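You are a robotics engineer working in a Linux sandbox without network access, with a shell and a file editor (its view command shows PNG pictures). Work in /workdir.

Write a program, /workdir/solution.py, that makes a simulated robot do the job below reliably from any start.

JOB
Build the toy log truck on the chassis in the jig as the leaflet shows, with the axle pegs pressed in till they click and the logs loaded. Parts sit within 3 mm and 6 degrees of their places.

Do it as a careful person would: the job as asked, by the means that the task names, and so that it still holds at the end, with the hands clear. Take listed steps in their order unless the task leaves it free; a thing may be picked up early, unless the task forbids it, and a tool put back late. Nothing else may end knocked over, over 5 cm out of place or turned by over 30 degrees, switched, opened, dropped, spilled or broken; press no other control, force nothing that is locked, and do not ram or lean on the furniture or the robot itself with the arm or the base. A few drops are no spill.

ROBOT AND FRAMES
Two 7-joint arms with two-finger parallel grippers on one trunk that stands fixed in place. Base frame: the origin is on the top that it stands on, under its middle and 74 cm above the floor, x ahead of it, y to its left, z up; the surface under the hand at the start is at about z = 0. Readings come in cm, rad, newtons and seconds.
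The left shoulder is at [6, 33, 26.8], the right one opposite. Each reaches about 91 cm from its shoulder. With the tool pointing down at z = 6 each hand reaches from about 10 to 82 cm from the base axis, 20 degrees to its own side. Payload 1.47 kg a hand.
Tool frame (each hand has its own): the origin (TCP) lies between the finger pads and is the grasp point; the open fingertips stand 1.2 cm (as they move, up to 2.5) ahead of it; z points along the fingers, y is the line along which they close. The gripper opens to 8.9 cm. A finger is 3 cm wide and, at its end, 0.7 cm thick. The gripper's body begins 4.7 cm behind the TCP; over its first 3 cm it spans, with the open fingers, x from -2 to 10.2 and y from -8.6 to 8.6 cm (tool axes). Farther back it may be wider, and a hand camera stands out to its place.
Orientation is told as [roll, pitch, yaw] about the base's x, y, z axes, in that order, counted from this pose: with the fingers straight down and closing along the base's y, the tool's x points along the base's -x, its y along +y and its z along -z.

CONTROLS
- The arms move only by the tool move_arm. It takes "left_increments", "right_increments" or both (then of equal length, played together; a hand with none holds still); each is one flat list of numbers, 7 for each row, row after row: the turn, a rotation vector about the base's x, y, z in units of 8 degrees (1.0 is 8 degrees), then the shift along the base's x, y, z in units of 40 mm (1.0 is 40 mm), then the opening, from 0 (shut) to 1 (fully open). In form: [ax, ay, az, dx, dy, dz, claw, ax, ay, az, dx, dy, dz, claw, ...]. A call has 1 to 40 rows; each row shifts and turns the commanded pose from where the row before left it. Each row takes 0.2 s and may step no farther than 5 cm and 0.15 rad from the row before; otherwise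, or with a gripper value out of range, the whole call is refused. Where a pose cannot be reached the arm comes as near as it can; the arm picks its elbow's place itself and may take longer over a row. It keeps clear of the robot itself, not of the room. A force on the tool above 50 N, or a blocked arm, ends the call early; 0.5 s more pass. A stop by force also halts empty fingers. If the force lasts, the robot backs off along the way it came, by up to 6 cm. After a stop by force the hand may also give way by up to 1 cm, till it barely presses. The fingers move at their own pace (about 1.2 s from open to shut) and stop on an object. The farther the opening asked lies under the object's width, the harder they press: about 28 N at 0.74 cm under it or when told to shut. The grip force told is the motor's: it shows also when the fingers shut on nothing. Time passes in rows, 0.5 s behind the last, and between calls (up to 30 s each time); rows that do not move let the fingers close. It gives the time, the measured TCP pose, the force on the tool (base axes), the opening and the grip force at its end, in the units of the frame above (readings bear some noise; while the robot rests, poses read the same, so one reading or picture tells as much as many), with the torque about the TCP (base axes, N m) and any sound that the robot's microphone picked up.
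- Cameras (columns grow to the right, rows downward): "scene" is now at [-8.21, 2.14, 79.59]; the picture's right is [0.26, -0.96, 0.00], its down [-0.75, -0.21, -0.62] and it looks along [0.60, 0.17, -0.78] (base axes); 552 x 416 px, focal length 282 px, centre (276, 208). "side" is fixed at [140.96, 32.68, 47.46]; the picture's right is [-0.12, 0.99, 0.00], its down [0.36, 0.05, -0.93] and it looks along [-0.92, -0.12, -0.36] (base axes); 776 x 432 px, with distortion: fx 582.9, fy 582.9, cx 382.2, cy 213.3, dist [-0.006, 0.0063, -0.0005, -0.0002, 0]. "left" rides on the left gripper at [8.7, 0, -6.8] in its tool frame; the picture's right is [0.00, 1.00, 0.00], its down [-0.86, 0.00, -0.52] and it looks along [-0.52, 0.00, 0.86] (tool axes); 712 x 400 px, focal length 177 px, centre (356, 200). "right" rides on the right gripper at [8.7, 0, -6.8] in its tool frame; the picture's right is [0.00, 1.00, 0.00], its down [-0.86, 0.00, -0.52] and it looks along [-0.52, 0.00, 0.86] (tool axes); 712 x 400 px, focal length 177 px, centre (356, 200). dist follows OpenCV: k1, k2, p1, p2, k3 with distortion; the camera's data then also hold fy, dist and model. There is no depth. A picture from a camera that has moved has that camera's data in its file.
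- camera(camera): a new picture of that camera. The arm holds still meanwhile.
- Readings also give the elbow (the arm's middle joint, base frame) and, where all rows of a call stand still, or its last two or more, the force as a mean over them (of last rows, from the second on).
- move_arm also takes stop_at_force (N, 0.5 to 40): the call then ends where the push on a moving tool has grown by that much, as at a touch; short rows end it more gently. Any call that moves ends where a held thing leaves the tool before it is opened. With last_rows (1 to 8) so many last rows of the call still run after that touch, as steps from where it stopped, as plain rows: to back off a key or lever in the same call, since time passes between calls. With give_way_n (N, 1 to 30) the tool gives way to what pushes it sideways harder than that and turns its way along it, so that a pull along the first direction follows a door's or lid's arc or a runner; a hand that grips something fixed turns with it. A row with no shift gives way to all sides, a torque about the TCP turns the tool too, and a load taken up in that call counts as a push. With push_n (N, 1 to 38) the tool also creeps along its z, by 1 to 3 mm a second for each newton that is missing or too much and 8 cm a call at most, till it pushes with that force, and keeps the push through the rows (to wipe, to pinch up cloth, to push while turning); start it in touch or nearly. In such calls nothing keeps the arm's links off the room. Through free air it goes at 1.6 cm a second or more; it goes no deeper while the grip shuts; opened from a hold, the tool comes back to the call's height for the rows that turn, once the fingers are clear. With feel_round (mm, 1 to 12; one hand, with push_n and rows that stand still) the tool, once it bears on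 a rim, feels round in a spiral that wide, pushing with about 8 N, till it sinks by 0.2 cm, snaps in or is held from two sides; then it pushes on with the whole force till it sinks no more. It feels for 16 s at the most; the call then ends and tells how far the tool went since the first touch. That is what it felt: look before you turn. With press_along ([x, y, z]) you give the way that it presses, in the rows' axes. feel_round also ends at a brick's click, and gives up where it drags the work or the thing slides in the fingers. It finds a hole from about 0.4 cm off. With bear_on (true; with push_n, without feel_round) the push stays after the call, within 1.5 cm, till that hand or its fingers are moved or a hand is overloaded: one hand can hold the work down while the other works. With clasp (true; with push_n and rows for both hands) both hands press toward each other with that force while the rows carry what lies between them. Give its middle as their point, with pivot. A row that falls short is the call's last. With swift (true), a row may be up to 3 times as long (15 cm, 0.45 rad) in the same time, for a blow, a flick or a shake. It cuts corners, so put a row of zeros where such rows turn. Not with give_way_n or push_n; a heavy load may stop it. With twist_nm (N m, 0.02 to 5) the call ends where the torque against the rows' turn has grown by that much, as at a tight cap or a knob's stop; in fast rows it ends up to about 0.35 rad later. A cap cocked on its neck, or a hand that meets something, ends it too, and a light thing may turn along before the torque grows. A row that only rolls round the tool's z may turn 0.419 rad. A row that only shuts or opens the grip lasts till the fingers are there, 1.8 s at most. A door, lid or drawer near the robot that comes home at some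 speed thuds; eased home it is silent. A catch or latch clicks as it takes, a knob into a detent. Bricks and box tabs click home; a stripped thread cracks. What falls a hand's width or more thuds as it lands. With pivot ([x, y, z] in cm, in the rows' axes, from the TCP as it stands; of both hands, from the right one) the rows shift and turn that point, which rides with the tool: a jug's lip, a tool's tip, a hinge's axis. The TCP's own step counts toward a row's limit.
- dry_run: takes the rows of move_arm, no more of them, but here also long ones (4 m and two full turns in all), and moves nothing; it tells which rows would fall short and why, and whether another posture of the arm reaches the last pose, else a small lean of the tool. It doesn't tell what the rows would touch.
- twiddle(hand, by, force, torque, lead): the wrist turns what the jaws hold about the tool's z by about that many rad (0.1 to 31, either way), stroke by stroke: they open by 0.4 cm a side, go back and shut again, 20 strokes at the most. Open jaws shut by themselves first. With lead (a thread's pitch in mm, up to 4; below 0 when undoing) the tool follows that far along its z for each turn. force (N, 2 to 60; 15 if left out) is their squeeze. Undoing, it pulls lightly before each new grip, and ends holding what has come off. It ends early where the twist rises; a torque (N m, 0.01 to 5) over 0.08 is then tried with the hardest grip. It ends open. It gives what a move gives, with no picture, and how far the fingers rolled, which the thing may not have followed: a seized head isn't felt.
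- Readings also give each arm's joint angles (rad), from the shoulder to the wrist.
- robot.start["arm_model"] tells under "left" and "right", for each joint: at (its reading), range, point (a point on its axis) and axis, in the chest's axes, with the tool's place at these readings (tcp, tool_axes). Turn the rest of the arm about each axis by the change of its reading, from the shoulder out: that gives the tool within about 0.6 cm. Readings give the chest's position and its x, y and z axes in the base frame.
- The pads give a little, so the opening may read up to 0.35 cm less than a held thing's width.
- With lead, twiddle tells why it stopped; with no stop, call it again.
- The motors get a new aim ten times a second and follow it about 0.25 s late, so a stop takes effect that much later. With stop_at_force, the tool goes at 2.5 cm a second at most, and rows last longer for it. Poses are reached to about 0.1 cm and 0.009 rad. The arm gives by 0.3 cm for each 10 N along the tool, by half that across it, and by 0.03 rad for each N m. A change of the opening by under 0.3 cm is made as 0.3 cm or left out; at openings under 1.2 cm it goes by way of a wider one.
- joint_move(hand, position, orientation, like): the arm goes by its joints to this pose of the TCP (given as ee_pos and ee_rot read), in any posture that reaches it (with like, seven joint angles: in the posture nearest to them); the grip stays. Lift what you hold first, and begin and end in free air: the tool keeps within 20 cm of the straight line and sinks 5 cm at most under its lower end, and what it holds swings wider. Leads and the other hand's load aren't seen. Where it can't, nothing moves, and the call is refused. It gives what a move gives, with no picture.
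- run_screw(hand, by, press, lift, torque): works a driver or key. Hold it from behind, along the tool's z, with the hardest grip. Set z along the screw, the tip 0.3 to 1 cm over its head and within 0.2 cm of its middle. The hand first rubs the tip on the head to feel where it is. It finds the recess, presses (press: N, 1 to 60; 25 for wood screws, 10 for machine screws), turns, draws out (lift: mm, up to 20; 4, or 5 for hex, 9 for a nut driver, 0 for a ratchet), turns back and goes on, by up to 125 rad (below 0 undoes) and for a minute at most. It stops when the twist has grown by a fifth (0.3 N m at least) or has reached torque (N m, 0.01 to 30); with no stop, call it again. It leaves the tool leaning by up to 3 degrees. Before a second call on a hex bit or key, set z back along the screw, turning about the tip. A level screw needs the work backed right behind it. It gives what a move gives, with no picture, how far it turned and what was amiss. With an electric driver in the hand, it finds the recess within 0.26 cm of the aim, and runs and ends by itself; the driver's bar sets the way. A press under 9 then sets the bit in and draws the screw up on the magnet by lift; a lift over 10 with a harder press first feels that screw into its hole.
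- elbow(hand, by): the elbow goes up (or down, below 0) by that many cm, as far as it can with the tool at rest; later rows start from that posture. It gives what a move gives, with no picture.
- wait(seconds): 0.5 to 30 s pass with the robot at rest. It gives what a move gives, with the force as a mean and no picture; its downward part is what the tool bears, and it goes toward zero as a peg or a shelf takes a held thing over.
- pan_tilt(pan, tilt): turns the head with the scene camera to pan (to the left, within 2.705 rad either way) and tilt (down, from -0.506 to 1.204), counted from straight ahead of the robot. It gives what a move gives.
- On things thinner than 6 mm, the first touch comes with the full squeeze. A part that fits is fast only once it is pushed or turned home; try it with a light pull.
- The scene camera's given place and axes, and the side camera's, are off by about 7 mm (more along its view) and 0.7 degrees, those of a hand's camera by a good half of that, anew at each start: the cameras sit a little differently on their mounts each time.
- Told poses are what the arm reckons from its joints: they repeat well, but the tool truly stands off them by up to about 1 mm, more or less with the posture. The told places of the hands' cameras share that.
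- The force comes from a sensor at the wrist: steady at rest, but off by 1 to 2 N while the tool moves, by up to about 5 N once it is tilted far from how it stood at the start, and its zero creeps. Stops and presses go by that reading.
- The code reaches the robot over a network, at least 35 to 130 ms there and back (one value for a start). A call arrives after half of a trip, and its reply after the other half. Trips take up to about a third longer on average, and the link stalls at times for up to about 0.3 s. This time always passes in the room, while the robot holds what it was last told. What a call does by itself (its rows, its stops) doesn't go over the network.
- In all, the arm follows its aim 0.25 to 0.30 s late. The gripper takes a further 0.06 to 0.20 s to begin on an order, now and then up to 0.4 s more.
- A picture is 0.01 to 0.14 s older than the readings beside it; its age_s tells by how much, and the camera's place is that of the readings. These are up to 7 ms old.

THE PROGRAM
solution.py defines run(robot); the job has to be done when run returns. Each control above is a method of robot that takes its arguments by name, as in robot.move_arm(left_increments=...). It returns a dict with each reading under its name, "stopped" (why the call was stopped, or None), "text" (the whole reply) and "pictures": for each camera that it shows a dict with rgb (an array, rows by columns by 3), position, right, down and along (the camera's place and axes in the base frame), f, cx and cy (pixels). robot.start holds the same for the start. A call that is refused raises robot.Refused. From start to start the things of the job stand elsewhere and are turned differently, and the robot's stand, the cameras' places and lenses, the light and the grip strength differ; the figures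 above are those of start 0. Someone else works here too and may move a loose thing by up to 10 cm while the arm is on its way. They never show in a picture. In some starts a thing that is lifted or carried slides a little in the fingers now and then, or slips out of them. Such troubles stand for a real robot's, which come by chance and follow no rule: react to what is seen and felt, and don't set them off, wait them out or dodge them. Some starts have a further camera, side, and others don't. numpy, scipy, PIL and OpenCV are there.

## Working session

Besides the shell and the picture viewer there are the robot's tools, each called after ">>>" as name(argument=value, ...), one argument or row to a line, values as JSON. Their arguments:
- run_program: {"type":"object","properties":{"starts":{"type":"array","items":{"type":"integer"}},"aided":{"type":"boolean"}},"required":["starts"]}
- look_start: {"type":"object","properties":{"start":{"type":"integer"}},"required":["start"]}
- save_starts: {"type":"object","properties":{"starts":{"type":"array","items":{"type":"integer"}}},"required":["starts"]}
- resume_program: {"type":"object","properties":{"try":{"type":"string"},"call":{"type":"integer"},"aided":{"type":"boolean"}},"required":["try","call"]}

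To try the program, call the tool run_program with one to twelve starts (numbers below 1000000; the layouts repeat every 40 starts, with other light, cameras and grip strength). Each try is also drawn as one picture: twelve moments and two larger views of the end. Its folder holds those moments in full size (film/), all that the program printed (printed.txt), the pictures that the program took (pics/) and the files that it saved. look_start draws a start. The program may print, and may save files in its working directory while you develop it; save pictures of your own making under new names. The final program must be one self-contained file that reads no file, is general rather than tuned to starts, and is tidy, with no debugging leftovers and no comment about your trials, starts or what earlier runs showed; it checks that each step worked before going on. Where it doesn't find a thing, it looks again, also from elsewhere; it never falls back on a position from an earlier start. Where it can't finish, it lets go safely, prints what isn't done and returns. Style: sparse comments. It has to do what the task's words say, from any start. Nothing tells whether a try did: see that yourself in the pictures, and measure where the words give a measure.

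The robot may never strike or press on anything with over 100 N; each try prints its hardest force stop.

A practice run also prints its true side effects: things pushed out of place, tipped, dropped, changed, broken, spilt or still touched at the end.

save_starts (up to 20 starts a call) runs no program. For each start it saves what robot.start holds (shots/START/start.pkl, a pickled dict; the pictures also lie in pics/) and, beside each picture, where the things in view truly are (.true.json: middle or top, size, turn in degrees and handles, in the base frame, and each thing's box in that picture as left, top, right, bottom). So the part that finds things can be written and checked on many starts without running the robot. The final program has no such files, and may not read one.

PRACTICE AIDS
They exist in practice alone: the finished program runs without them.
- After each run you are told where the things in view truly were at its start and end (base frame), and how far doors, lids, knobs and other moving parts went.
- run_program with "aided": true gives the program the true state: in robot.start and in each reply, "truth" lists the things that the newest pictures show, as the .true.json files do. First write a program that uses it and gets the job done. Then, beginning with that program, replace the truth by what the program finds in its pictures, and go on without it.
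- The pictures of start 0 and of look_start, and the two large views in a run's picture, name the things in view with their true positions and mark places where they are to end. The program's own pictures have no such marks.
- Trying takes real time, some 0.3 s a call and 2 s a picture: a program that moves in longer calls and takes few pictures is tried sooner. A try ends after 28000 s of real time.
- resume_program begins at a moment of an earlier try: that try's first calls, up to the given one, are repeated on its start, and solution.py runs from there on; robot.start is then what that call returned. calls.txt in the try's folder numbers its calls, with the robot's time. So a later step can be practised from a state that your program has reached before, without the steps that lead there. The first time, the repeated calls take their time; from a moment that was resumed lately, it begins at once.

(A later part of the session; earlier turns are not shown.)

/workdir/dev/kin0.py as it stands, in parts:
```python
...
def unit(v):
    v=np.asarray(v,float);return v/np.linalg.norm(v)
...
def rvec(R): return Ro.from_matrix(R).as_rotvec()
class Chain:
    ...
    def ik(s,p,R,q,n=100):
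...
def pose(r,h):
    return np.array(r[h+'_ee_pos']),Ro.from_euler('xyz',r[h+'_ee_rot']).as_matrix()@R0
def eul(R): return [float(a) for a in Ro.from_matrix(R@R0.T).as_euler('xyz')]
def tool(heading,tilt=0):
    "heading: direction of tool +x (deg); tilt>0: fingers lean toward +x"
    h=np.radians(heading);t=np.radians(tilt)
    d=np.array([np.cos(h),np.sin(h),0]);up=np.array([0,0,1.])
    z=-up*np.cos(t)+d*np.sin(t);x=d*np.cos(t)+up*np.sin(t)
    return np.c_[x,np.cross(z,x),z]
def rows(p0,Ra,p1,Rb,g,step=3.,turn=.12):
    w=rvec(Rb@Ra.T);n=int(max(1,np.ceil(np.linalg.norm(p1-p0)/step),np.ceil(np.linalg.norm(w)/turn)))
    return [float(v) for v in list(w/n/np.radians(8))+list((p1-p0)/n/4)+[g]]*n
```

View /workdir/tmp/f.png

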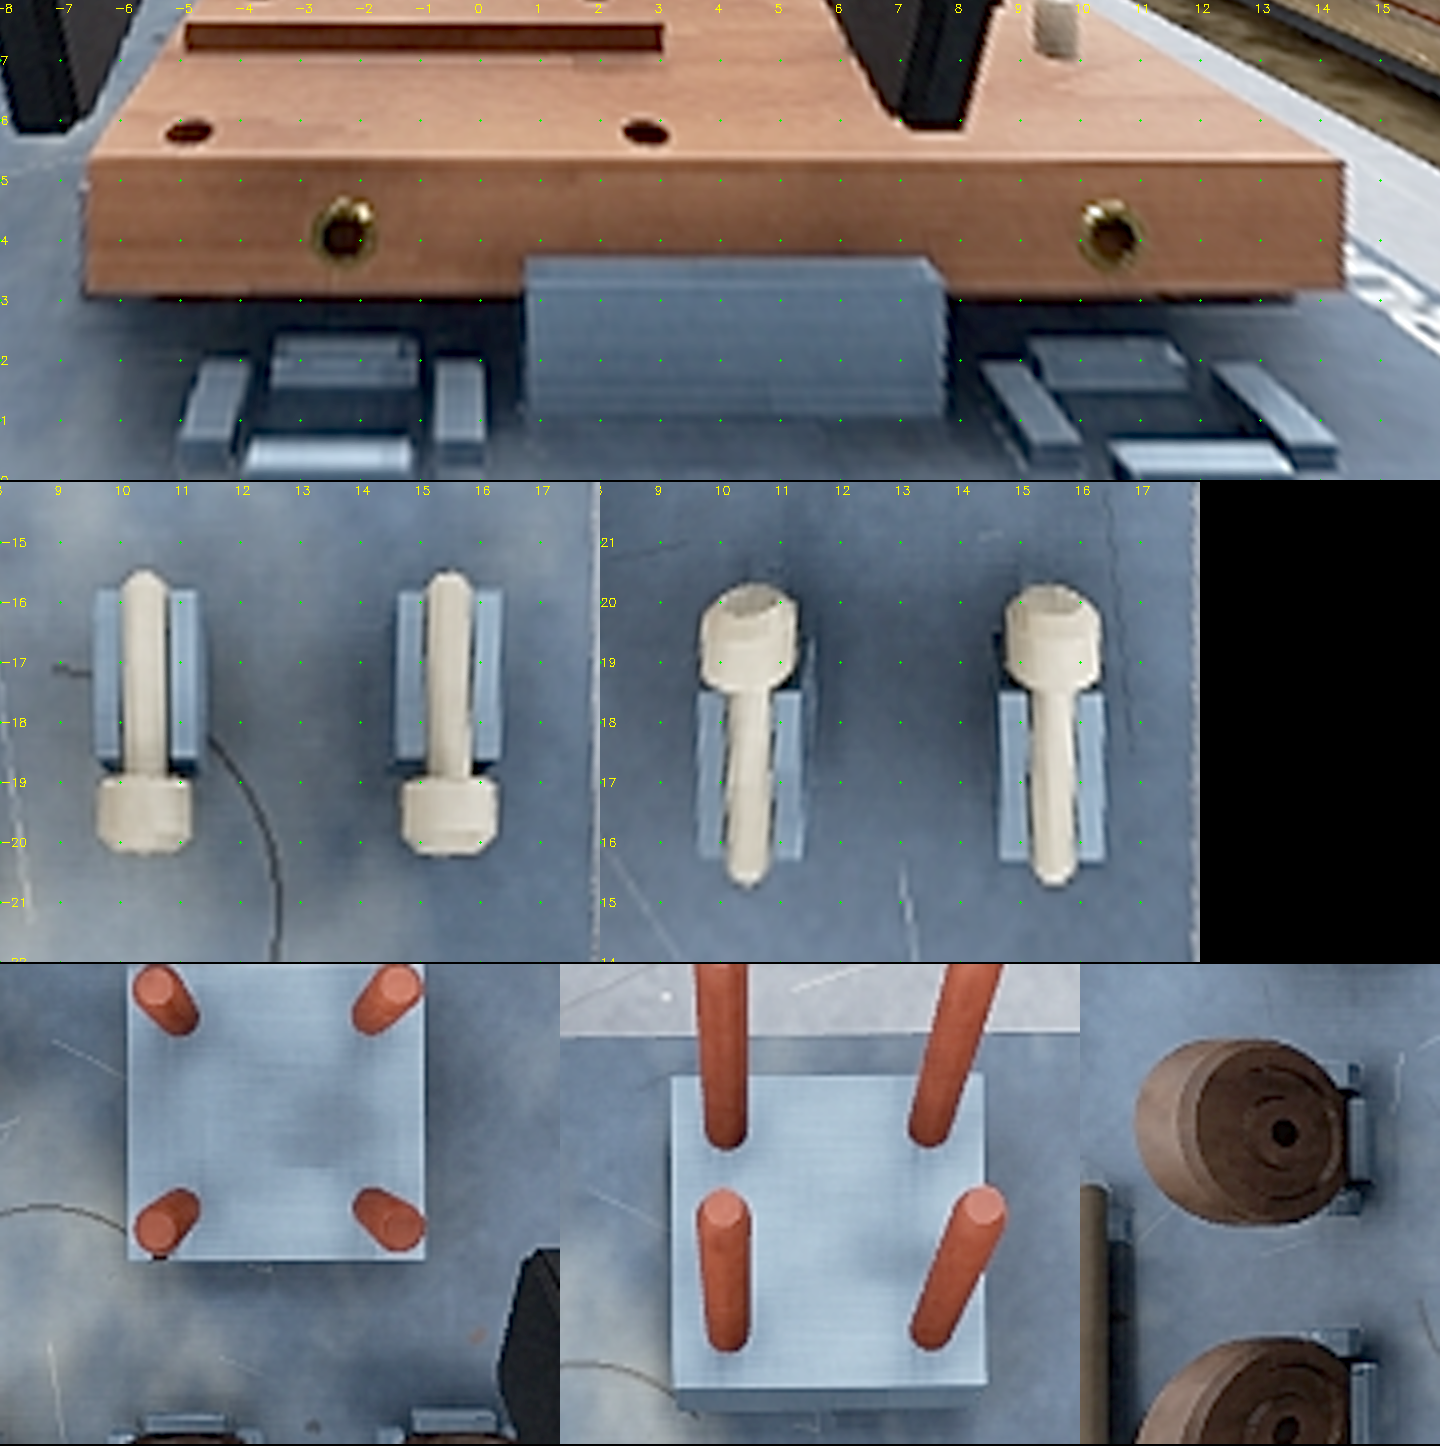

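View /workdir/tmp/g.png

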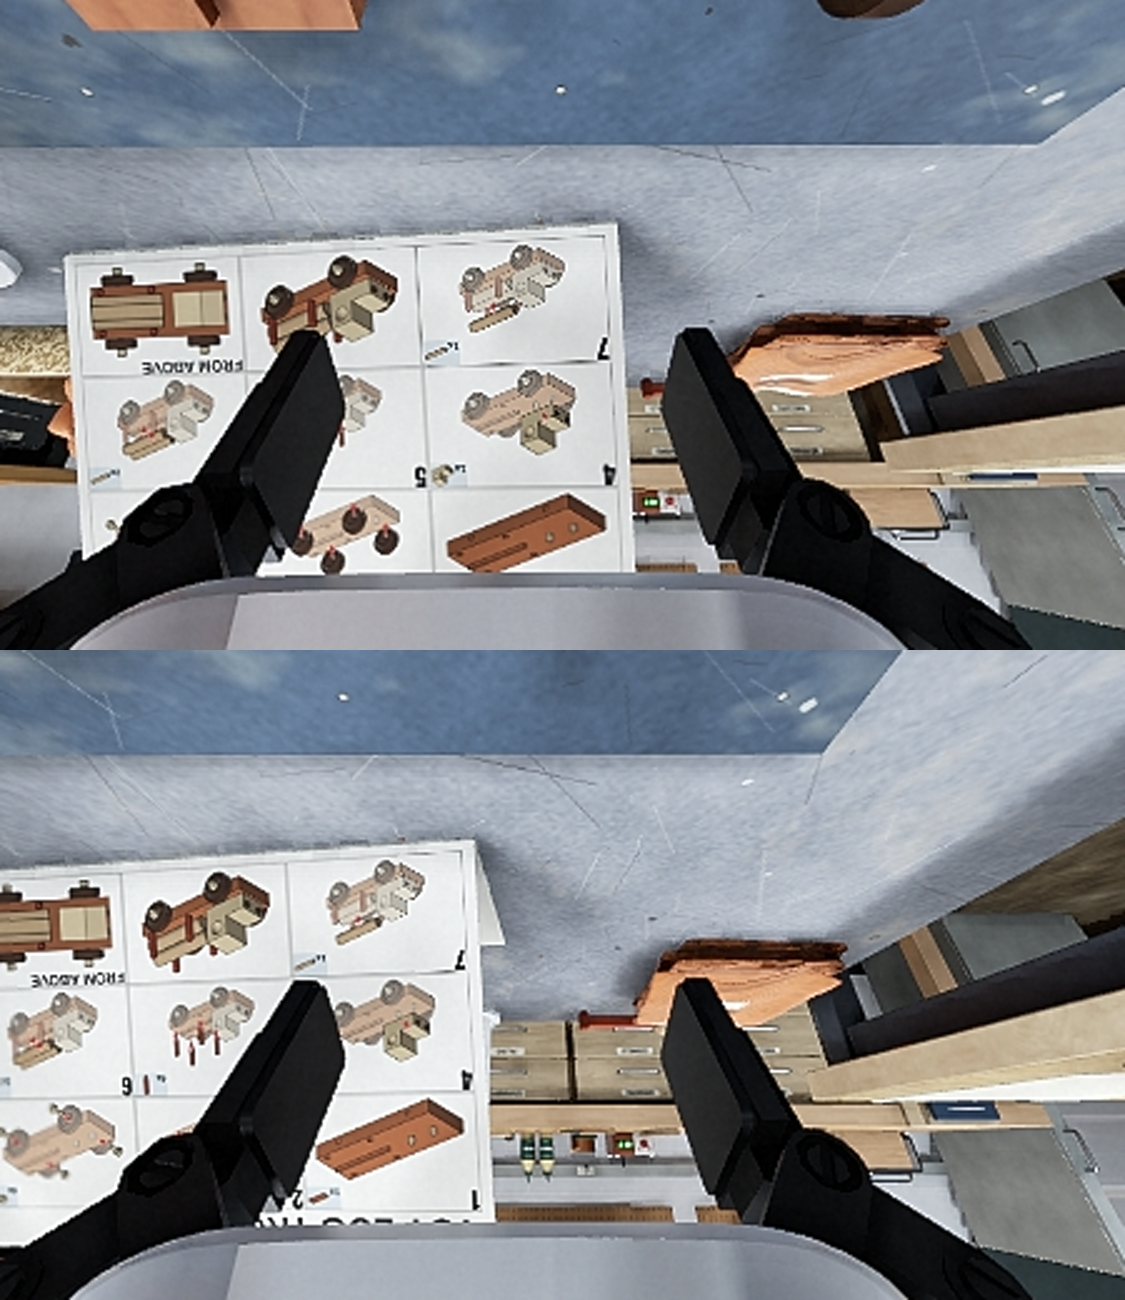

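```bash
cd /workdir; cat > dev/exp0.py <<'E'
U=unit([1,1,0]);V=unit([-1,1,0]);Z=np.array([0,0,1.])
class A:
    def __init__(s,robot):
        s.robot=robot;st=robot.start;s.log=[]
        w=np.array([t['centre'] for t in st['truth'] if 'wheel' in t['name']])
        s.O=w.mean(0)*[1,1,0]+4*U;s.ch=Chain(st,'left');s.g=1.;s.r=st
        s.p,s.R=pose(st,'left')
    def B(s,u,v,z): return s.O+u*U+v*V+z*Z
    def b(s,p): d=p-s.O;return np.array([d@U,d@V,d[2]])
    def say(s,tag):
        r=s.r;p,R=pose(r,'left');F=np.array(r['left_force'])
        snd=[l for l in r['text'].split('\n') if not l.startswith(('left_','right_','chest','head pan','t:','left joints'))]
        print(tag,'t',r['t'],'p',s.b(p).round(2),'err',(s.b(p)-s.b(s.p)).round(2),rvec(R@s.R.T).round(3),'F',np.round([F@U,F@V,F[2]],1),'w',r['left_width'],r['left_grasp_force'],r['stopped'] or '',*snd,[k for k in r if 'sound' in k or 'heard' in k])
    def jm(s,p,R,q=(0,0,0,1.5,0,1.5,0.)):
        q1,e=s.ch.ik(p,R,q)
        s.r=s.robot.joint_move(hand='left',position=[float(x) for x in p],orientation=eul(R),like=[float(x) for x in q1]);s.p,s.R=p,R;s.say('jm')
    def mv(s,p,R=None,g=None,step=3.,hold=0,tag='mv',**k):
        R=s.R if R is None else R
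        if g is not None: s.g=g/8.88
        a=rows(s.p,s.R,p,R,s.g,step)+[0.,0,0,0,0,0,s.g]*hold
        for i in range(0,len(a),280): s.r=s.robot.move_arm(left_increments=a[i:i+280],**k)
        s.p,s.R=p,R;s.say(tag)
        if s.r['stopped']: s.p,s.R=pose(s.r,'left')
    def grip(s,w):
        s.g=w/8.88;s.r=s.robot.move_arm(left_increments=[0.,0,0,0,0,0,s.g]);s.say('grip')
    def wait(s,t=.5): s.r=s.robot.wait(seconds=t);s.say('wait')
    def shot(s,n,cam='left'):
        c=s.robot.camera(camera=cam)
        s.log.append((n,c.get('truth'),dict(c['pictures'][cam]),{k:v for k,v in s.r.items() if k not in('pictures','truth')}))
        return c.get('truth')
    def tell(s,tr,name,near):
        for t in tr or []:
            if name in t['name'] and np.linalg.norm(s.b(np.array(t['centre']))-near)<6: print('   TRUE',t['name'],s.b(np.array(t['centre'])).round(2),t['yaw'],t['tilt'],t['foot_top_z'])
    def save(s): pickle.dump((s.O,s.log),open('log.pkl','wb'))
E
cat dev/kin0.py dev/exp0.py - > solution.py <<'E'
def run(robot):
    a=A(robot);B=a.B
    try:
        robot.joint_move(hand='right',position=[30,-45,40],orientation=[0,0,0])
        a.jm(B(2,0,30),tool(45))
        for k,(u,v,z,h,t) in enumerate([(-20,6,12,45,-15),(-21,-3,12,45,-15)]):
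            a.mv(B(u+4,v,z+6),tool(h,t));a.mv(B(u+2,v,z));a.shot('leaf')
        a.mv(B(-10,-10,16),tool(-45))
        a.wait();a.wait()
        for d in (.05,.05,.1,-.05,-.1):
            a.mv(a.p+d*U,tag=f'step{d}');a.wait()
        for (su,tu) in ((-8,-6.4),(0,6.4)):
            a.mv(B(su,-19.25,11),tool(-45),g=7);a.shot('wheel_above')
            a.mv(B(su,-19.25,5.0),step=1.5);a.shot('wheel_at')
            a.grip(0);a.mv(B(su,-19.25,9),step=1.5);a.shot('wheel_held')
            a.mv(B(tu,-5.95,7));a.shot('wheel_over')
            a.mv(B(tu,-5.95,4.6),step=.3,stop_at_force=5);a.wait();a.shot('wheel_down')
            a.grip(5.8);a.mv(B(tu,-7,11),step=1.5);a.tell(a.shot('wheel_done'),'wheel',[tu,-4.7,4])
        for (su,tu) in ((6.5,-6.4),(11.5,6.4)):
            R=tool(-45,10)
            off=-R[:,2]*1.5+R[:,0]*1.45
            a.mv(B(su,-19.1,8)+off,R,g=3);a.shot('peg_above')
            a.mv(B(su,-19.1,3.2)+off,step=1.5);a.shot('peg_at')
            a.grip(0);a.mv(B(su,-19.1,7.5)+off,step=1.5);a.shot('peg_held')
            a.mv(B(tu,-9.5,7.5)+off);a.mv(B(tu,-9.5,3.95)+off,step=1.5);a.wait();a.tell(a.shot('peg_front'),'peg',[tu,-8,4])
            for v in (-8.8,-8.2,-7.6,-7.2,-6.8,-6.4,-6.1,-5.8,-5.6,-5.4,-5.2,-5.0,-4.8):
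                a.mv(B(tu,v,3.95)+off,step=.2,hold=2,stop_at_force=35,tag=f'push{v}')
                if a.r['stopped'] or abs(np.array(a.r['left_force'])@V)>30: break
            a.tell(a.shot('peg_in'),'peg',[tu,-5,4])
            a.grip(3);a.mv(a.p+6*Z-V,step=1.5);tr=a.shot('peg_done');a.tell(tr,'peg',[tu,-5,4]);a.tell(tr,'wheel',[tu,-5,4])
        for (su,sv,tu,tv) in ((0,-25.5,-9,-3),(-5.5,-25.5,-1,-3)):
            R=tool(-20,25)
            off=-R[:,2]*1.3
            a.mv(B(su,sv,12)+off,R,g=3);a.shot('stake_above')
            a.mv(B(su,sv,5.8)+off,step=1.5);a.shot('stake_at')
            a.grip(0);a.mv(B(su,sv,13)+off,step=1.5);a.shot('stake_held')
            a.mv(B(tu,tv,13)+off);a.mv(B(tu,tv,10.)+off,step=1);a.wait();a.tell(a.shot('stake_over'),'stake',[tu,tv,8])
            for z in (9.5,9.2,8.9,8.6,8.4,8.2,8.0,7.8):
                a.mv(B(tu,tv,z)+off,step=.2,hold=2,stop_at_force=25,tag=f'down{z}')
                if a.r['stopped'] or abs(a.r['left_force'][2])>18: break
            a.tell(a.shot('stake_in'),'stake',[tu,tv,8])
            a.grip(3);a.mv(a.p+5*Z,step=1.5);a.tell(a.shot('stake_done'),'stake',[tu,tv,8])
        a.mv(B(-2,0,16),tool(45,31),g=8.88);a.shot('top')
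    finally: a.save()
E
```

```text
(no output)
```

>>> run_program(
  starts=[9],
  aided=true,
)

```text
start 9: the program ran to its end; ended at 174 s after 155 calls; force stops 0; side effects: none; picture: runs/005_start9/film.png
truly, at the start (base frame, cm): log truck cab middle [85.5, 6.0, 4.3], turned 73.0 degrees; walnut truck wheel middle [66.8, 8.8, 3.9], turned 45.0 degrees; walnut truck wheel middle [41.3, 34.2, 3.9], turned 45.0 degrees; walnut truck wheel middle [61.1, 3.1, 3.9], turned 45.0 degrees; walnut truck wheel middle [35.7, 28.6, 3.9], turned 45.0 degrees; red stake middle [72.1, 3.5, 4.3], turned 135.0 degrees; red stake middle [68.2, -0.4, 4.3], turned 135.0 degrees; red stake middle [76.0, -0.4, 4.3], turned 135.0 degrees; red stake middle [72.1, -4.3, 4.3], turned 135.0 degrees; oak toy log middle [31.2, 34.6, 2.5], turned 135.0 degrees; oak toy log middle [27.3, 38.5, 2.5], turned 135.0 degrees; oak toy log middle [39.3, 47.0, 2.5], turned 135.0 degrees; headed axle peg middle [74.9, 17.0, 3.2], turned -136.0 degrees; headed axle peg middle [49.6, 42.3, 3.2], turned -135.0 degrees; headed axle peg middle [71.3, 13.5, 3.2], turned -136.0 degrees; headed axle peg middle [46.1, 38.8, 3.2], turned -135.0 degrees
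truly, at the end (base frame, cm): log truck cab middle [85.5, 6.0, 4.3], turned 73.0 degrees; walnut truck wheel middle [62.0, 23.0, 3.9], turned 45.0 degrees; walnut truck wheel middle [41.3, 34.2, 3.9], turned 45.0 degrees; walnut truck wheel middle [53.0, 13.9, 3.9], turned 41.0 degrees; walnut truck wheel middle [35.7, 28.6, 3.9], turned 45.0 degrees; red stake middle [49.9, 13.1, 6.8], turned 136.0 degrees; red stake middle [55.5, 18.8, 6.8], turned 135.0 degrees; red stake middle [76.0, -0.4, 4.3], turned 135.0 degrees; red stake middle [72.1, -4.2, 4.3], turned 135.0 degrees; oak toy log middle [31.2, 34.6, 2.5], turned 135.0 degrees; oak toy log middle [27.3, 38.5, 2.5], turned 135.0 degrees; oak toy log middle [39.3, 47.0, 2.5], turned 135.0 degrees; headed axle peg middle [63.7, 21.3, 3.0], turned -75.0 degrees; headed axle peg middle [49.6, 42.4, 3.2], turned -133.0 degrees; headed axle peg middle [54.0, 12.9, 4.0], turned -143.0 degrees; headed axle peg middle [46.1, 38.8, 3.2], turned -133.0 degrees
[-9.14 -2.47  9.49] err [0.09 0.03 0.51] [ 0.    -0.002 -0.003] F [-0.4  0.4  0.3] w 2.96 0.0  []
mv t 145.4 p [-9.18 -2.44 14.04] err [0.06 0.06 0.06] [-0.    -0.004 -0.003] F [-0.1  0.5  0.3] w 2.96 0.0  []
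   TRUE red stake [-8.88 -3.01  6.8 ] 136.0 0 [4.1, 9.5]
mv t 147.6 p [ -5.67 -24.94  13.16] err [ 0.06  0.06 -0.02] [ 0.004 -0.001 -0.004] F [-0.3  1.   0.1] w 2.96 0.0  []
mv t 149.3 p [ -5.65 -24.98   7.  ] err [0.08 0.03 0.02] [ 0.002 -0.003 -0.003] F [-0.5  0.4  0.4] w 2.96 0.0  []
grip t 150.7 p [ -5.59 -24.98   6.96] err [ 0.14  0.03 -0.02] [ 0.     0.001 -0.004] F [-0.3  0.3  0.7] w 1.2 27.3  []
mv t 152.3 p [ -5.65 -24.9   14.18] err [0.08 0.1  0.  ] [ 0.     0.001 -0.004] F [-0.1  0.2  0.5] w 1.2 27.8  []
mv t 154.7 p [-1.08 -2.4  14.18] err [0.15 0.1  0.  ] [ 0.     0.001 -0.004] F [-0.   0.3  0.4] w 1.2 27.9  []
mv t 155.9 p [-1.07 -2.42 11.15] err [ 0.17  0.08 -0.03] [ 0.     0.001 -0.004] F [-0.1  0.4  0.6] w 1.2 27.7  []
wait t 156.9 p [-1.08 -2.45 11.2 ] err [0.15 0.06 0.02] [ 0.     0.001 -0.004] F [-0.   0.3  0.5] w 1.2 27.8  []
   TRUE red stake [-0.89 -2.93  8.6 ] 135.0 0 [5.9, 11.3]
down9.5 t 158.5 p [-1.09 -2.45 10.69] err [0.15 0.05 0.01] [ 0.     0.001 -0.004] F [-0.2  0.6  0.6] w 1.2 28.1  []
down9.2 t 159.9 p [-1.07 -2.45 10.42] err [0.16 0.05 0.04] [ 0.     0.001 -0.004] F [-0.4  0.5  0.6] w 1.2 28.0  []
down8.9 t 161.3 p [-1.09 -2.46 10.12] err [0.14 0.04 0.04] [ 0.     0.001 -0.004] F [-0.2  0.5  0.4] w 1.2 27.7  []
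down8.6 t 162.7 p [-1.1  -2.45  9.74] err [ 0.13  0.05 -0.04] [ 0.     0.001 -0.004] F [-0.3  0.4  0.8] w 1.2 27.8  []
down8.4 t 163.8 p [-1.09 -2.47  9.55] err [ 0.15  0.03 -0.03] [ 0.     0.001 -0.004] F [-0.3  0.3  0.8] w 1.2 27.2  []
down8.2 t 165.2 p [-1.09 -2.47  9.45] err [0.14 0.03 0.07] [ 0.     0.001 -0.004] F [-0.4  0.9  2.5] w 1.2 28.0  []
down8.0 t 166.4 p [-1.09 -2.48  9.45] err [0.15 0.02 0.27] [ 0.     0.001 -0.004] F [-0.8  1.8  4.7] w 1.2 28.2  []
down7.8 t 167.8 p [-1.08 -2.49  9.45] err [0.15 0.01 0.47] [ 0.     0.001 -0.004] F [-1.7  3.5  8.4] w 1.2 27.7  []
   TRUE red stake [-0.82 -3.01  6.8 ] 135.0 0 [4.1, 9.5]
grip t 169.9 p [-1.1  -2.45  9.44] err [0.13 0.05 0.46] [ 0.     0.001 -0.004] F [-0.2  0.9  0.7] w 2.96 0.1  []
mv t 171.3 p [-1.14 -2.41 14.01] err [0.09 0.09 0.03] [ 0.     0.    -0.004] F [-0.1  0.6  0.2] w 2.96 0.1  []
   TRUE red stake [-0.89 -2.93  6.8 ] 135.0 0 [4.1, 9.5]
mv t 173.9 p [-1.87  0.06 15.99] err [ 0.13  0.06 -0.01] [-0.  0.  0.] F [0.9 0.5 0.3] w 8.89 0.1  []
```

```bash
cd /workdir; ls runs; cut -c1-210 runs/005_start9/printed.txt | sed 's/\[\]$//'
```

```text
003_start10
004_start3
005_start9
jm t 6.6 p [ 2.020e+00 -1.000e-02  2.994e+01] err [ 0.02 -0.01 -0.06] [ 0.001 -0.001  0.   ] F [ 0.2 -0.2 -0.2] w 8.89 0.1  
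mv t 8.8 p [-15.99   5.99  18.02] err [ 0.01 -0.01  0.02] [ 0.003 -0.003 -0.002] F [-0.1 -0.4  0. ] w 8.89 0.0  
mv t 10.0 p [-17.99   6.04  11.97] err [ 0.01  0.04 -0.03] [-0.     0.    -0.002] F [ 0.3 -0.  -0.1] w 8.89 0.1  
mv t 11.4 p [-16.96  -2.98  17.99] err [ 0.04  0.02 -0.01] [-0.     0.    -0.002] F [ 0.3 -0.6 -0.3] w 8.89 0.1  
mv t 12.7 p [-19.03  -2.97  11.96] err [-0.03  0.03 -0.04] [-0.     0.    -0.002] F [-0.1  0.1 -0.2] w 8.89 0.1  
mv t 16.1 p [ -9.96 -10.01  16.03] err [ 0.04 -0.01  0.03] [-0.001  0.004  0.002] F [ 0.1 -0.1  0.4] w 8.89 0.1  
wait t 17.2 p [ -9.95 -10.02  16.06] err [ 0.05 -0.02  0.06] [-0.002  0.002  0.006] F [0.1 0.1 0.2] w 8.89 0.1  
wait t 18.2 p [ -9.95 -10.03  16.06] err [ 0.05 -0.03  0.06] [-0.002  0.002  0.006] F [0.2 0.1 0.3] w 8.89 0.1  
step0.05 t 19.0 p [ -9.95 -10.03  16.06] err [ 0.   -0.03  0.06] [-0.002  0.002  0.006] F [-0.   0.1  0.2] w 8.89 0.2  
wait t 20.1 p [ -9.95 -10.03  16.06] err [ 0.   -0.03  0.06] [-0.002  0.002  0.006] F [0.2 0.1 0.2] w 8.89 0.1  
step0.05 t 20.9 p [ -9.85 -10.06  16.08] err [ 0.05 -0.06  0.08] [-0.002  0.002  0.006] F [ 0.1 -0.1  0.1] w 8.89 0.1  
wait t 22.0 p [ -9.86 -10.06  16.07] err [ 0.04 -0.06  0.07] [-0.002  0.002  0.006] F [ 0.1 -0.1  0.2] w 8.89 0.0  
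step0.1 t 22.7 p [ -9.73 -10.01  16.04] err [ 0.07 -0.01  0.04] [-0.002  0.002  0.006] F [ 0.1 -0.1  0. ] w 8.89 0.1  
wait t 23.8 p [ -9.73 -10.01  16.05] err [ 0.07 -0.01  0.05] [-0.002  0.002  0.006] F [ 0.1 -0.1  0. ] w 8.89 0.1  
step-0.05 t 24.6 p [ -9.73 -10.01  16.05] err [ 0.12 -0.01  0.05] [-0.002  0.002  0.006] F [-0.   0.1  0.1] w 8.89 0.1  
wait t 25.6 p [ -9.73 -10.01  16.05] err [ 0.12 -0.01  0.05] [-0.002  0.002  0.006] F [ 0.1 -0.1  0.1] w 8.89 0.0  
step-0.1 t 26.4 p [ -9.88 -10.08  16.07] err [ 0.07 -0.08  0.07] [-0.002  0.002  0.006] F [ 0.  -0.1  0.1] w 8.89 0.1  
wait t 27.4 p [ -9.87 -10.08  16.06] err [ 0.08 -0.08  0.06] [-0.002  0.002  0.006] F [ 0.1 -0.1  0. ] w 8.89 0.0  
mv t 28.8 p [ -7.93 -19.35  11.1 ] err [ 0.07 -0.1   0.1 ] [-0.001  0.004 -0.003] F [ 0.1 -0.4  0. ] w 6.99 0.1  
mv t 30.2 p [ -7.95 -19.34   5.07] err [ 0.05 -0.09  0.07] [-0.001  0.004 -0.003] F [0.6 0.1 0.7] w 6.99 0.2  
grip t 32.2 p [ -7.94 -19.32   5.07] err [ 0.06 -0.07  0.07] [-0.001  0.004 -0.003] F [0.1 0.1 0.3] w 4.97 27.9  
mv t 33.4 p [ -7.92 -19.21   9.05] err [0.08 0.04 0.05] [-0.001  0.004 -0.003] F [ 0.1 -0.3 -0.3] w 4.97 27.5  
mv t 35.2 p [-6.35 -5.95  7.05] err [ 0.05 -0.    0.05] [-0.001  0.004 -0.003] F [-0.3  0.1 -0.1] w 4.97 27.7  
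mv t 37.3 p [-6.33 -6.01  5.56] err [ 0.07 -0.06  0.96] [-0.001  0.004 -0.003] F [-0.1  0.3  0.9] w 4.97 28.0 stopped in row 8 (left hand): the force on the tool changed by as much as was asked; the commanded p
wait t 38.4 p [-6.32 -6.02  5.56] err [ 0.01 -0.01  0.  ] [0. 0. 0.] F [-0.   0.3  0.5] w 4.97 27.6  
grip t 39.8 p [-6.32 -6.02  5.55] err [ 0.01 -0.01 -0.01] [0. 0. 0.] F [-0.1  0.2  0.1] w 5.85 0.0  
mv t 41.1 p [-6.41 -6.96 11.06] err [-0.01  0.04  0.06] [-0.001 -0.001 -0.   ] F [ 0.3  0.3 -0.3] w 5.85 0.1  
   TRUE walnut truck wheel [-6.33 -4.56  4.4 ] -9.0 94 [1.7, 7.0]
mv t 42.8 p [ -0.03 -19.25  10.97] err [-0.03  0.   -0.03] [ 0.002 -0.002  0.004] F [-0.1  0.   0. ] w 7.05 0.1  
mv t 44.2 p [  0.07 -19.3    5.01] err [ 0.07 -0.05  0.01] [ 0.002 -0.005  0.005] F [ 0.1 -0.3  0.6] w 7.05 0.1  
grip t 46.2 p [-1.000e-02 -1.924e+01  4.960e+00] err [-0.01  0.01 -0.04] [ 0.002 -0.005  0.005] F [ 0.4 -0.1  0.1] w 4.97 27.5  
mv t 47.4 p [ -0.05 -19.21   8.95] err [-0.05  0.04 -0.05] [ 0.002 -0.002  0.005] F [ 0.1 -0.2 -0.3] w 4.97 27.8  
mv t 49.8 p [ 6.37 -5.91  7.02] err [-0.03  0.04  0.02] [ 0.002 -0.005  0.005] F [ 0.2  0.2 -0.1] w 4.97 27.6  
mv t 52.0 p [ 6.35 -5.96  5.44] err [-0.05 -0.01  0.84] [ 0.002 -0.005  0.005] F [0.5 0.1 0.6] w 4.97 27.4 stopped in row 8 (left hand): the force on the tool changed by as much as was asked; the commanded pose
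wait t 53.0 p [ 6.35 -5.96  5.44] err [0. 0. 0.] [0. 0. 0.] F [0.5 0.2 0.5] w 4.97 27.4  
grip t 55.1 p [ 6.39 -5.89  5.44] err [0.04 0.07 0.  ] [0. 0. 0.] F [0.1 0.1 0.2] w 5.85 0.1  
mv t 56.5 p [ 6.42 -6.93 10.99] err [ 0.02  0.07 -0.01] [-0.     0.    -0.002] F [0.4 0.1 0. ] w 5.85 0.1  
   TRUE walnut truck wheel [ 6.25 -4.56  4.3 ] -11.0 94 [1.7, 7.0]
mv t 58.1 p [  6.51 -20.24   9.68] err [ 0.01  0.03 -0.05] [0.002 0.006 0.001] F [0.4 0.7 0. ] w 2.96 0.0  
mv t 59.5 p [  6.56 -20.2    4.99] err [0.06 0.07 0.06] [ 0.002  0.002 -0.   ] F [-0.1  0.3  0.5] w 2.96 0.1  
grip t 61.0 p [  6.56 -20.19   4.98] err [0.06 0.08 0.05] [ 0.002  0.002 -0.   ] F [-0.1  0.4  0.3] w 1.48 28.0  
mv t 62.2 p [  6.5  -20.17   9.2 ] err [ 0.    0.1  -0.03] [ 0.004  0.004 -0.   ] F [-0.1  0.4  0.1] w 1.48 27.9  
mv t 64.0 p [ -6.35 -10.63   9.28] err [0.05 0.04 0.05] [ 0.002  0.002 -0.   ] F [0.4 0.2 0.6] w 1.48 28.0  
mv t 65.2 p [ -6.38 -10.62   5.75] err [0.02 0.05 0.07] [ 0.002  0.002 -0.   ] F [-0.2  0.4  0.1] w 1.48 27.5  
wait t 66.2 p [ -6.38 -10.61   5.76] err [0.02 0.05 0.08] [ 0.002  0.002 -0.   ] F [-0.3  0.1  0.2] w 1.48 28.4  
   TRUE headed axle peg [-6.4  -8.31  4.  ] -136.0 90 [3.2, 4.9]
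push-8.8 t 68.1 p [-6.4  -9.95  5.72] err [-0.    0.02  0.04] [ 0.002  0.002 -0.   ] F [-0.4  0.4  0.3] w 1.48 27.6  
push-8.2 t 69.9 p [-6.36 -9.34  5.73] err [0.04 0.03 0.05] [ 0.002  0.002 -0.   ] F [-0.2  0.4  0.2] w 1.48 27.9  
push-7.6 t 71.4 p [-6.35 -8.75  5.7 ] err [0.05 0.02 0.02] [ 0.003  0.003 -0.   ] F [0.2 0.1 0.6] w 1.48 28.1  
push-7.2 t 72.8 p [-6.38 -8.38  5.75] err [ 0.02 -0.01  0.07] [ 0.002  0.002 -0.   ] F [-0.1  0.4  0.4] w 1.48 28.1  
push-6.8 t 74.4 p [-6.4  -8.28  5.83] err [-0.   -0.31  0.15] [-0.002 -0.005 -0.003] F [ 0.4 -5.7 -0.7] w 1.48 27.8  
push-6.4 t 75.8 p [-6.42 -8.21  6.05] err [-0.02 -0.64  0.37] [-0.008 -0.012 -0.007] F [  0.4 -11.7   0.1] w 1.43 28.3  
push-6.1 t 77.2 p [-6.42 -8.04  6.21] err [-0.02 -0.77  0.53] [-0.008 -0.016 -0.006] F [  0.8 -13.4   0.9] w 1.43 27.8  
push-5.8 t 78.5 p [-6.42 -7.77  6.16] err [-0.02 -0.8   0.48] [-0.008 -0.016 -0.006] F [  1.1 -13.5   1.1] w 1.43 27.3  
push-5.6 t 79.7 p [-6.4  -7.53  6.22] err [-0.   -0.76  0.54] [-0.008 -0.016 -0.006] F [  0.6 -13.4   1. ] w 1.43 28.2  
push-5.4 t 80.9 p [-6.42 -7.38  6.24] err [-0.02 -0.81  0.56] [-0.008 -0.017 -0.006] F [  0.8 -13.4   1.1] w 1.43 27.7  
push-5.2 t 82.1 p [-6.4  -7.13  6.25] err [-0.   -0.77  0.57] [-0.008 -0.017 -0.006] F [  0.8 -13.4   0.8] w 1.43 27.8  
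push-5.0 t 83.2 p [-6.4  -6.99  6.23] err [-0.   -0.83  0.55] [-0.009 -0.016 -0.006] F [  0.6 -13.4   0.8] w 1.43 28.3  
push-4.8 t 84.5 p [-6.41 -6.72  6.2 ] err [-0.01 -0.75  0.52] [-0.009 -0.016 -0.006] F [  0.7 -13.6   0.9] w 1.43 28.3  
   TRUE headed axle peg [-6.4  -6.05  4.3 ] -163.0 82 [3.1, 5.5]
grip t 86.2 p [-6.42 -6.72  6.16] err [-0.02 -0.76  0.48] [-0.009 -0.016 -0.006] F [-0.1 -0.1  0.2] w 3.04 0.0  
mv t 87.8 p [-6.4  -6.88 11.74] err [-0.    0.09  0.06] [-0.001 -0.001  0.002] F [-0.1  0.2  0.3] w 3.04 0.1  
   TRUE headed axle peg [-6.26 -6.05  4.1 ] -156.0 85 [3.0, 5.2]
   TRUE walnut truck wheel [-6.19 -4.56  3.9 ] 13.0 93 [1.2, 6.7]
mv t 90.2 p [ 11.55 -20.19   9.71] err [ 0.05  0.07 -0.02] [-0.     0.002  0.001] F [-0.1  0.3  0.3] w 3.04 0.1  
mv t 91.7 p [ 11.56 -20.24   5.03] err [0.06 0.02 0.1 ] [-0.    -0.     0.002] F [-0.1  0.1  0.1] w 3.04 0.2  
grip t 93.1 p [ 11.56 -20.24   5.01] err [0.06 0.02 0.08] [-0.    -0.     0.002] F [-0.3  0.1  0.2] w 1.43 28.6  
mv t 94.3 p [ 11.55 -20.19   9.23] err [0.05 0.07 0.  ] [-0.002  0.001  0.001] F [-0.4  0.1 -0.7] w 1.43 27.8  
mv t 95.9 p [  6.46 -10.52   9.3 ] err [0.06 0.15 0.07] [-0.001 -0.001  0.002] F [-0.7  0.1  0.3] w 1.43 28.2  
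mv t 97.1 p [  6.42 -10.63   5.72] err [0.02 0.04 0.04] [-0.    -0.     0.002] F [0.  0.  0.2] w 1.43 27.8  
wait t 98.1 p [  6.44 -10.63   5.77] err [0.04 0.04 0.09] [-0.    -0.     0.002] F [ 0.1 -0.2  0. ] w 1.43 27.9  
   TRUE headed axle peg [ 6.39 -8.24  4.  ] -136.0 90 [3.1, 4.9]
push-8.8 t 100.0 p [ 6.45 -9.98  5.74] err [ 0.05 -0.01  0.06] [-0.    -0.     0.002] F [0.1 0.4 0.3] w 1.43 27.8  
push-8.2 t 101.7 p [ 6.4  -9.79  5.94] err [ 0.   -0.42  0.26] [-0.006 -0.012 -0.002] F [ 1.1 -7.9 -0.6] w 1.43 27.9  
push-7.6 t 103.5 p [ 6.37 -9.57  6.3 ] err [-0.03 -0.8   0.62] [-0.01  -0.019 -0.007] F [  1.3 -13.6   1.3] w 1.43 28.2  
push-7.2 t 104.9 p [ 6.34 -9.16  6.29] err [-0.06 -0.79  0.61] [-0.012 -0.019 -0.007] F [  1.2 -13.5   1.6] w 1.43 27.6  
push-6.8 t 106.5 p [ 6.34 -8.82  6.29] err [-0.06 -0.85  0.61] [-0.012 -0.019 -0.006] F [  1.1 -13.2   1.6] w 1.43 27.9  
push-6.4 t 107.9 p [ 6.3  -8.44  6.32] err [-0.1  -0.87  0.64] [-0.012 -0.019 -0.006] F [  0.6 -12.9   1.9] w 1.43 28.0  
push-6.1 t 109.2 p [ 6.27 -8.14  6.27] err [-0.13 -0.87  0.59] [-0.012 -0.019 -0.006] F [  0.4 -12.9   1.8] w 1.43 27.7  
push-5.8 t 110.6 p [ 6.25 -7.83  6.33] err [-0.15 -0.87  0.65] [-0.012 -0.019 -0.006] F [ -0.3 -13.2   2.8] w 1.43 27.4  
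push-5.6 t 111.8 p [ 6.27 -7.65  6.4 ] err [-0.13 -0.88  0.72] [-0.012 -0.019 -0.006] F [ -0.8 -12.9   2.9] w 1.43 28.0  
push-5.4 t 113.0 p [ 6.25 -7.47  6.39] err [-0.15 -0.9   0.71] [-0.012 -0.019 -0.006] F [ -0.5 -12.7   3.1] w 1.43 27.7  
push-5.2 t 114.2 p [ 6.23 -7.3   6.38] err [-0.17 -0.93  0.7 ] [-0.011 -0.021 -0.006] F [ -0.  -13.4   3.5] w 1.43 27.9  
push-5.0 t 115.3 p [ 6.25 -7.13  6.45] err [-0.15 -0.97  0.77] [-0.014 -0.024 -0.007] F [ -0.6 -14.5   4.6] w 1.43 27.4  
push-4.8 t 116.5 p [ 6.39 -6.58  6.31] err [-0.01 -0.62  0.63] [-0.008 -0.014 -0.   ] F [-0.1 -8.8  2.4] w 1.43 27.8  
   TRUE headed axle peg [ 6.39 -6.68  4.5 ] -175.0 77 [3.1, 5.9]
grip t 118.2 p [ 6.37 -6.6   6.29] err [-0.03 -0.64  0.61] [-0.005 -0.01  -0.   ] F [ 0.2 -0.2 -0.1] w 2.99 0.1  
mv t 119.8 p [ 6.47 -6.94 11.79] err [0.07 0.03 0.11] [ 0.001  0.001 -0.002] F [0.2 0.1 0.2] w 2.99 0.1  
   TRUE headed axle peg [ 6.68 -6.97  3.  ] -75.0 118 [1.1, 4.8]
   TRUE walnut truck wheel [ 6.68 -4.56  3.9 ] 45.0 90 [1.1, 6.7]
mv t 122.2 p [ -0.16 -24.92  13.2 ] err [0.07 0.08 0.02] [ 0.003 -0.002 -0.004] F [-0.3  0.7  0.3] w 2.99 0.1  
mv t 123.8 p [ -0.22 -24.95   6.94] err [ 0.02  0.06 -0.04] [ 0.003 -0.002 -0.004] F [-0.6  0.6  0.3] w 2.99 0.0  
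grip t 125.2 p [ -0.16 -24.95   7.02] err [0.07 0.06 0.04] [ 0.003 -0.002 -0.004] F [-0.3  0.3  0.3] w 1.2 28.3  
mv t 126.8 p [ -0.11 -24.95  14.28] err [0.12 0.05 0.1 ] [ 0.003 -0.002 -0.004] F [-0.5  0.2  0.4] w 1.2 28.1  
mv t 129.3 p [-9.13 -2.38 14.16] err [ 0.1   0.12 -0.02] [ 0.002 -0.    -0.003] F [-0.2  0.4  0. ] w 1.2 28.1  
mv t 130.4 p [-9.15 -2.4  11.19] err [0.08 0.1  0.01] [ 0.003  0.    -0.004] F [-0.4  0.4  0.4] w 1.2 28.2  
wait t 131.5 p [-9.16 -2.44 11.24] err [0.07 0.06 0.06] [ 0.002 -0.    -0.005] F [-0.4  0.4  0.5] w 1.2 28.0  
   TRUE red stake [-8.88 -3.01  8.5 ] 135.0 0 [5.8, 11.2]
down9.5 t 133.1 p [-9.18 -2.41 10.72] err [0.06 0.09 0.04] [ 0.002 -0.    -0.005] F [0.2 0.4 0.6] w 1.2 28.2  
down9.2 t 134.5 p [-9.18 -2.47 10.42] err [0.06 0.03 0.04] [ 0.    -0.002 -0.005] F [-0.4 -0.9  2. ] w 1.2 27.4  
down8.9 t 135.9 p [-9.15 -2.43 10.07] err [ 0.08  0.08 -0.01] [ 0.002  0.001 -0.005] F [-0.9  0.8  0.4] w 1.2 27.9  
down8.6 t 137.2 p [-9.13 -2.45  9.8 ] err [0.1  0.05 0.02] [ 0.002 -0.    -0.005] F [-0.4  0.3  0.5] w 1.2 27.4  
down8.4 t 138.4 p [-9.14 -2.45  9.56] err [ 0.09  0.06 -0.02] [ 0.003 -0.001 -0.004] F [-0.4  0.4  0.6] w 1.2 28.4  
down8.2 t 139.8 p [-9.11 -2.47  9.5 ] err [0.12 0.03 0.12] [ 0.002 -0.    -0.005] F [-0.4  0.5  2.8] w 1.2 27.6  
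down8.0 t 141.0 p [-9.11 -2.49  9.49] err [0.12 0.01 0.31] [ 0.003 -0.001 -0.002] F [-0.6  2.5  6.8] w 1.2 27.5  
down7.8 t 142.4 p [-9.11 -2.52  9.49] err [ 0.13 -0.02  0.51] [ 0.001 -0.003 -0.005] F [-1.3  2.8 10. ] w 1.2 27.7  
   TRUE red stake [-8.88 -3.01  6.8 ] 135.0 0 [4.1, 9.5]
grip t 144.0 p [-9.14 -2.47  9.49] err [0.09 0.03 0.51] [ 0.    -0.002 -0.003] F [-0.4  0.4  0.3] w 2.96 0.0  
mv t 145.4 p [-9.18 -2.44 14.04] err [0.06 0.06 0.06] [-0.    -0.004 -0.003] F [-0.1  0.5  0.3] w 2.96 0.0  
   TRUE red stake [-8.88 -3.01  6.8 ] 136.0 0 [4.1, 9.5]
mv t 147.6 p [ -5.67 -24.94  13.16] err [ 0.06  0.06 -0.02] [ 0.004 -0.001 -0.004] F [-0.3  1.   0.1] w 2.96 0.0  
mv t 149.3 p [ -5.65 -24.98   7.  ] err [0.08 0.03 0.02] [ 0.002 -0.003 -0.003] F [-0.5  0.4  0.4] w 2.96 0.0  
grip t 150.7 p [ -5.59 -24.98   6.96] err [ 0.14  0.03 -0.02] [ 0.     0.001 -0.004] F [-0.3  0.3  0.7] w 1.2 27.3  
mv t 152.3 p [ -5.65 -24.9   14.18] err [0.08 0.1  0.  ] [ 0.     0.001 -0.004] F [-0.1  0.2  0.5] w 1.2 27.8  
mv t 154.7 p [-1.08 -2.4  14.18] err [0.15 0.1  0.  ] [ 0.     0.001 -0.004] F [-0.   0.3  0.4] w 1.2 27.9  
mv t 155.9 p [-1.07 -2.42 11.15] err [ 0.17  0.08 -0.03] [ 0.     0.001 -0.004] F [-0.1  0.4  0.6] w 1.2 27.7  
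wait t 156.9 p [-1.08 -2.45 11.2 ] err [0.15 0.06 0.02] [ 0.     0.001 -0.004] F [-0.   0.3  0.5] w 1.2 27.8  
   TRUE red stake [-0.89 -2.93  8.6 ] 135.0 0 [5.9, 11.3]
down9.5 t 158.5 p [-1.09 -2.45 10.69] err [0.15 0.05 0.01] [ 0.     0.001 -0.004] F [-0.2  0.6  0.6] w 1.2 28.1  
down9.2 t 159.9 p [-1.07 -2.45 10.42] err [0.16 0.05 0.04] [ 0.     0.001 -0.004] F [-0.4  0.5  0.6] w 1.2 28.0  
down8.9 t 161.3 p [-1.09 -2.46 10.12] err [0.14 0.04 0.04] [ 0.     0.001 -0.004] F [-0.2  0.5  0.4] w 1.2 27.7  
down8.6 t 162.7 p [-1.1  -2.45  9.74] err [ 0.13  0.05 -0.04] [ 0.     0.001 -0.004] F [-0.3  0.4  0.8] w 1.2 27.8  
down8.4 t 163.8 p [-1.09 -2.47  9.55] err [ 0.15  0.03 -0.03] [ 0.     0.001 -0.004] F [-0.3  0.3  0.8] w 1.2 27.2  
down8.2 t 165.2 p [-1.09 -2.47  9.45] err [0.14 0.03 0.07] [ 0.     0.001 -0.004] F [-0.4  0.9  2.5] w 1.2 28.0  
down8.0 t 166.4 p [-1.09 -2.48  9.45] err [0.15 0.02 0.27] [ 0.     0.001 -0.004] F [-0.8  1.8  4.7] w 1.2 28.2  
down7.8 t 167.8 p [-1.08 -2.49  9.45] err [0.15 0.01 0.47] [ 0.     0.001 -0.004] F [-1.7  3.5  8.4] w 1.2 27.7  
   TRUE red stake [-0.82 -3.01  6.8 ] 135.0 0 [4.1, 9.5]
grip t 169.9 p [-1.1  -2.45  9.44] err [0.13 0.05 0.46] [ 0.     0.001 -0.004] F [-0.2  0.9  0.7] w 2.96 0.1  
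mv t 171.3 p [-1.14 -2.41 14.01] err [0.09 0.09 0.03] [ 0.     0.    -0.004] F [-0.1  0.6  0.2] w 2.96 0.1  
   TRUE red stake [-0.89 -2.93  6.8 ] 135.0 0 [4.1, 9.5]
mv t 173.9 p [-1.87  0.06 15.99] err [ 0.13  0.06 -0.01] [-0.  0.  0.] F [0.9 0.5 0.3] w 8.89 0.1  
```

```bash
cd /workdir; cat > tmp/show.py <<'E'
import pickle,numpy as np,cv2,sys,glob
run=glob.glob(f'/workdir/runs/{sys.argv[1]}*')[0]
O,log=pickle.load(open(run+'/log.pkl','rb'))
if len(sys.argv)==2: print([(i,l[0]) for i,l in enumerate(log)]);sys.exit()
x0,y0,x1,y1,s,cols=map(int,sys.argv[2].split(','))
ims=[]
for i in map(int,sys.argv[3:]):
    im=cv2.resize(log[i][2]['rgb'][y0:y1,x0:x1,::-1],None,fx=s,fy=s,interpolation=cv2.INTER_CUBIC)
    im=(255*(im/255.)**.7).astype('u1');cv2.putText(im,f'{i} {log[i][0]}',(5,18),0,.6,(0,255,255),2);ims.append(im)
while len(ims)%cols: ims.append(ims[0]*0)
cv2.imwrite('/workdir/tmp/f.png',np.vstack([np.hstack(ims[k:k+cols]) for k in range(0,len(ims),cols)]))
E
python3 tmp/show.py 005; python3 tmp/show.py 005 276,160,436,330,3,3 3 5 6 7 17 18
```

```text
[(0, 'leaf'), (1, 'leaf'), (2, 'wheel_above'), (3, 'wheel_at'), (4, 'wheel_held'), (5, 'wheel_over'), (6, 'wheel_down'), (7, 'wheel_done'), (8, 'wheel_above'), (9, 'wheel_at'), (10, 'wheel_held'), (11, 'wheel_over'), (12, 'wheel_down'), (13, 'wheel_done'), (14, 'peg_above'), (15, 'peg_at'), (16, 'peg_held'), (17, 'peg_front'), (18, 'peg_in'), (19, 'peg_done'), (20, 'peg_above'), (21, 'peg_at'), (22, 'peg_held'), (23, 'peg_front'), (24, 'peg_in'), (25, 'peg_done'), (26, 'stake_above'), (27, 'stake_at'), (28, 'stake_held'), (29, 'stake_over'), (30, 'stake_in'), (31, 'stake_done'), (32, 'stake_above'), (33, 'stake_at'), (34, 'stake_held'), (35, 'stake_over'), (36, 'stake_in'), (37, 'stake_done'), (38, 'top')]
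```

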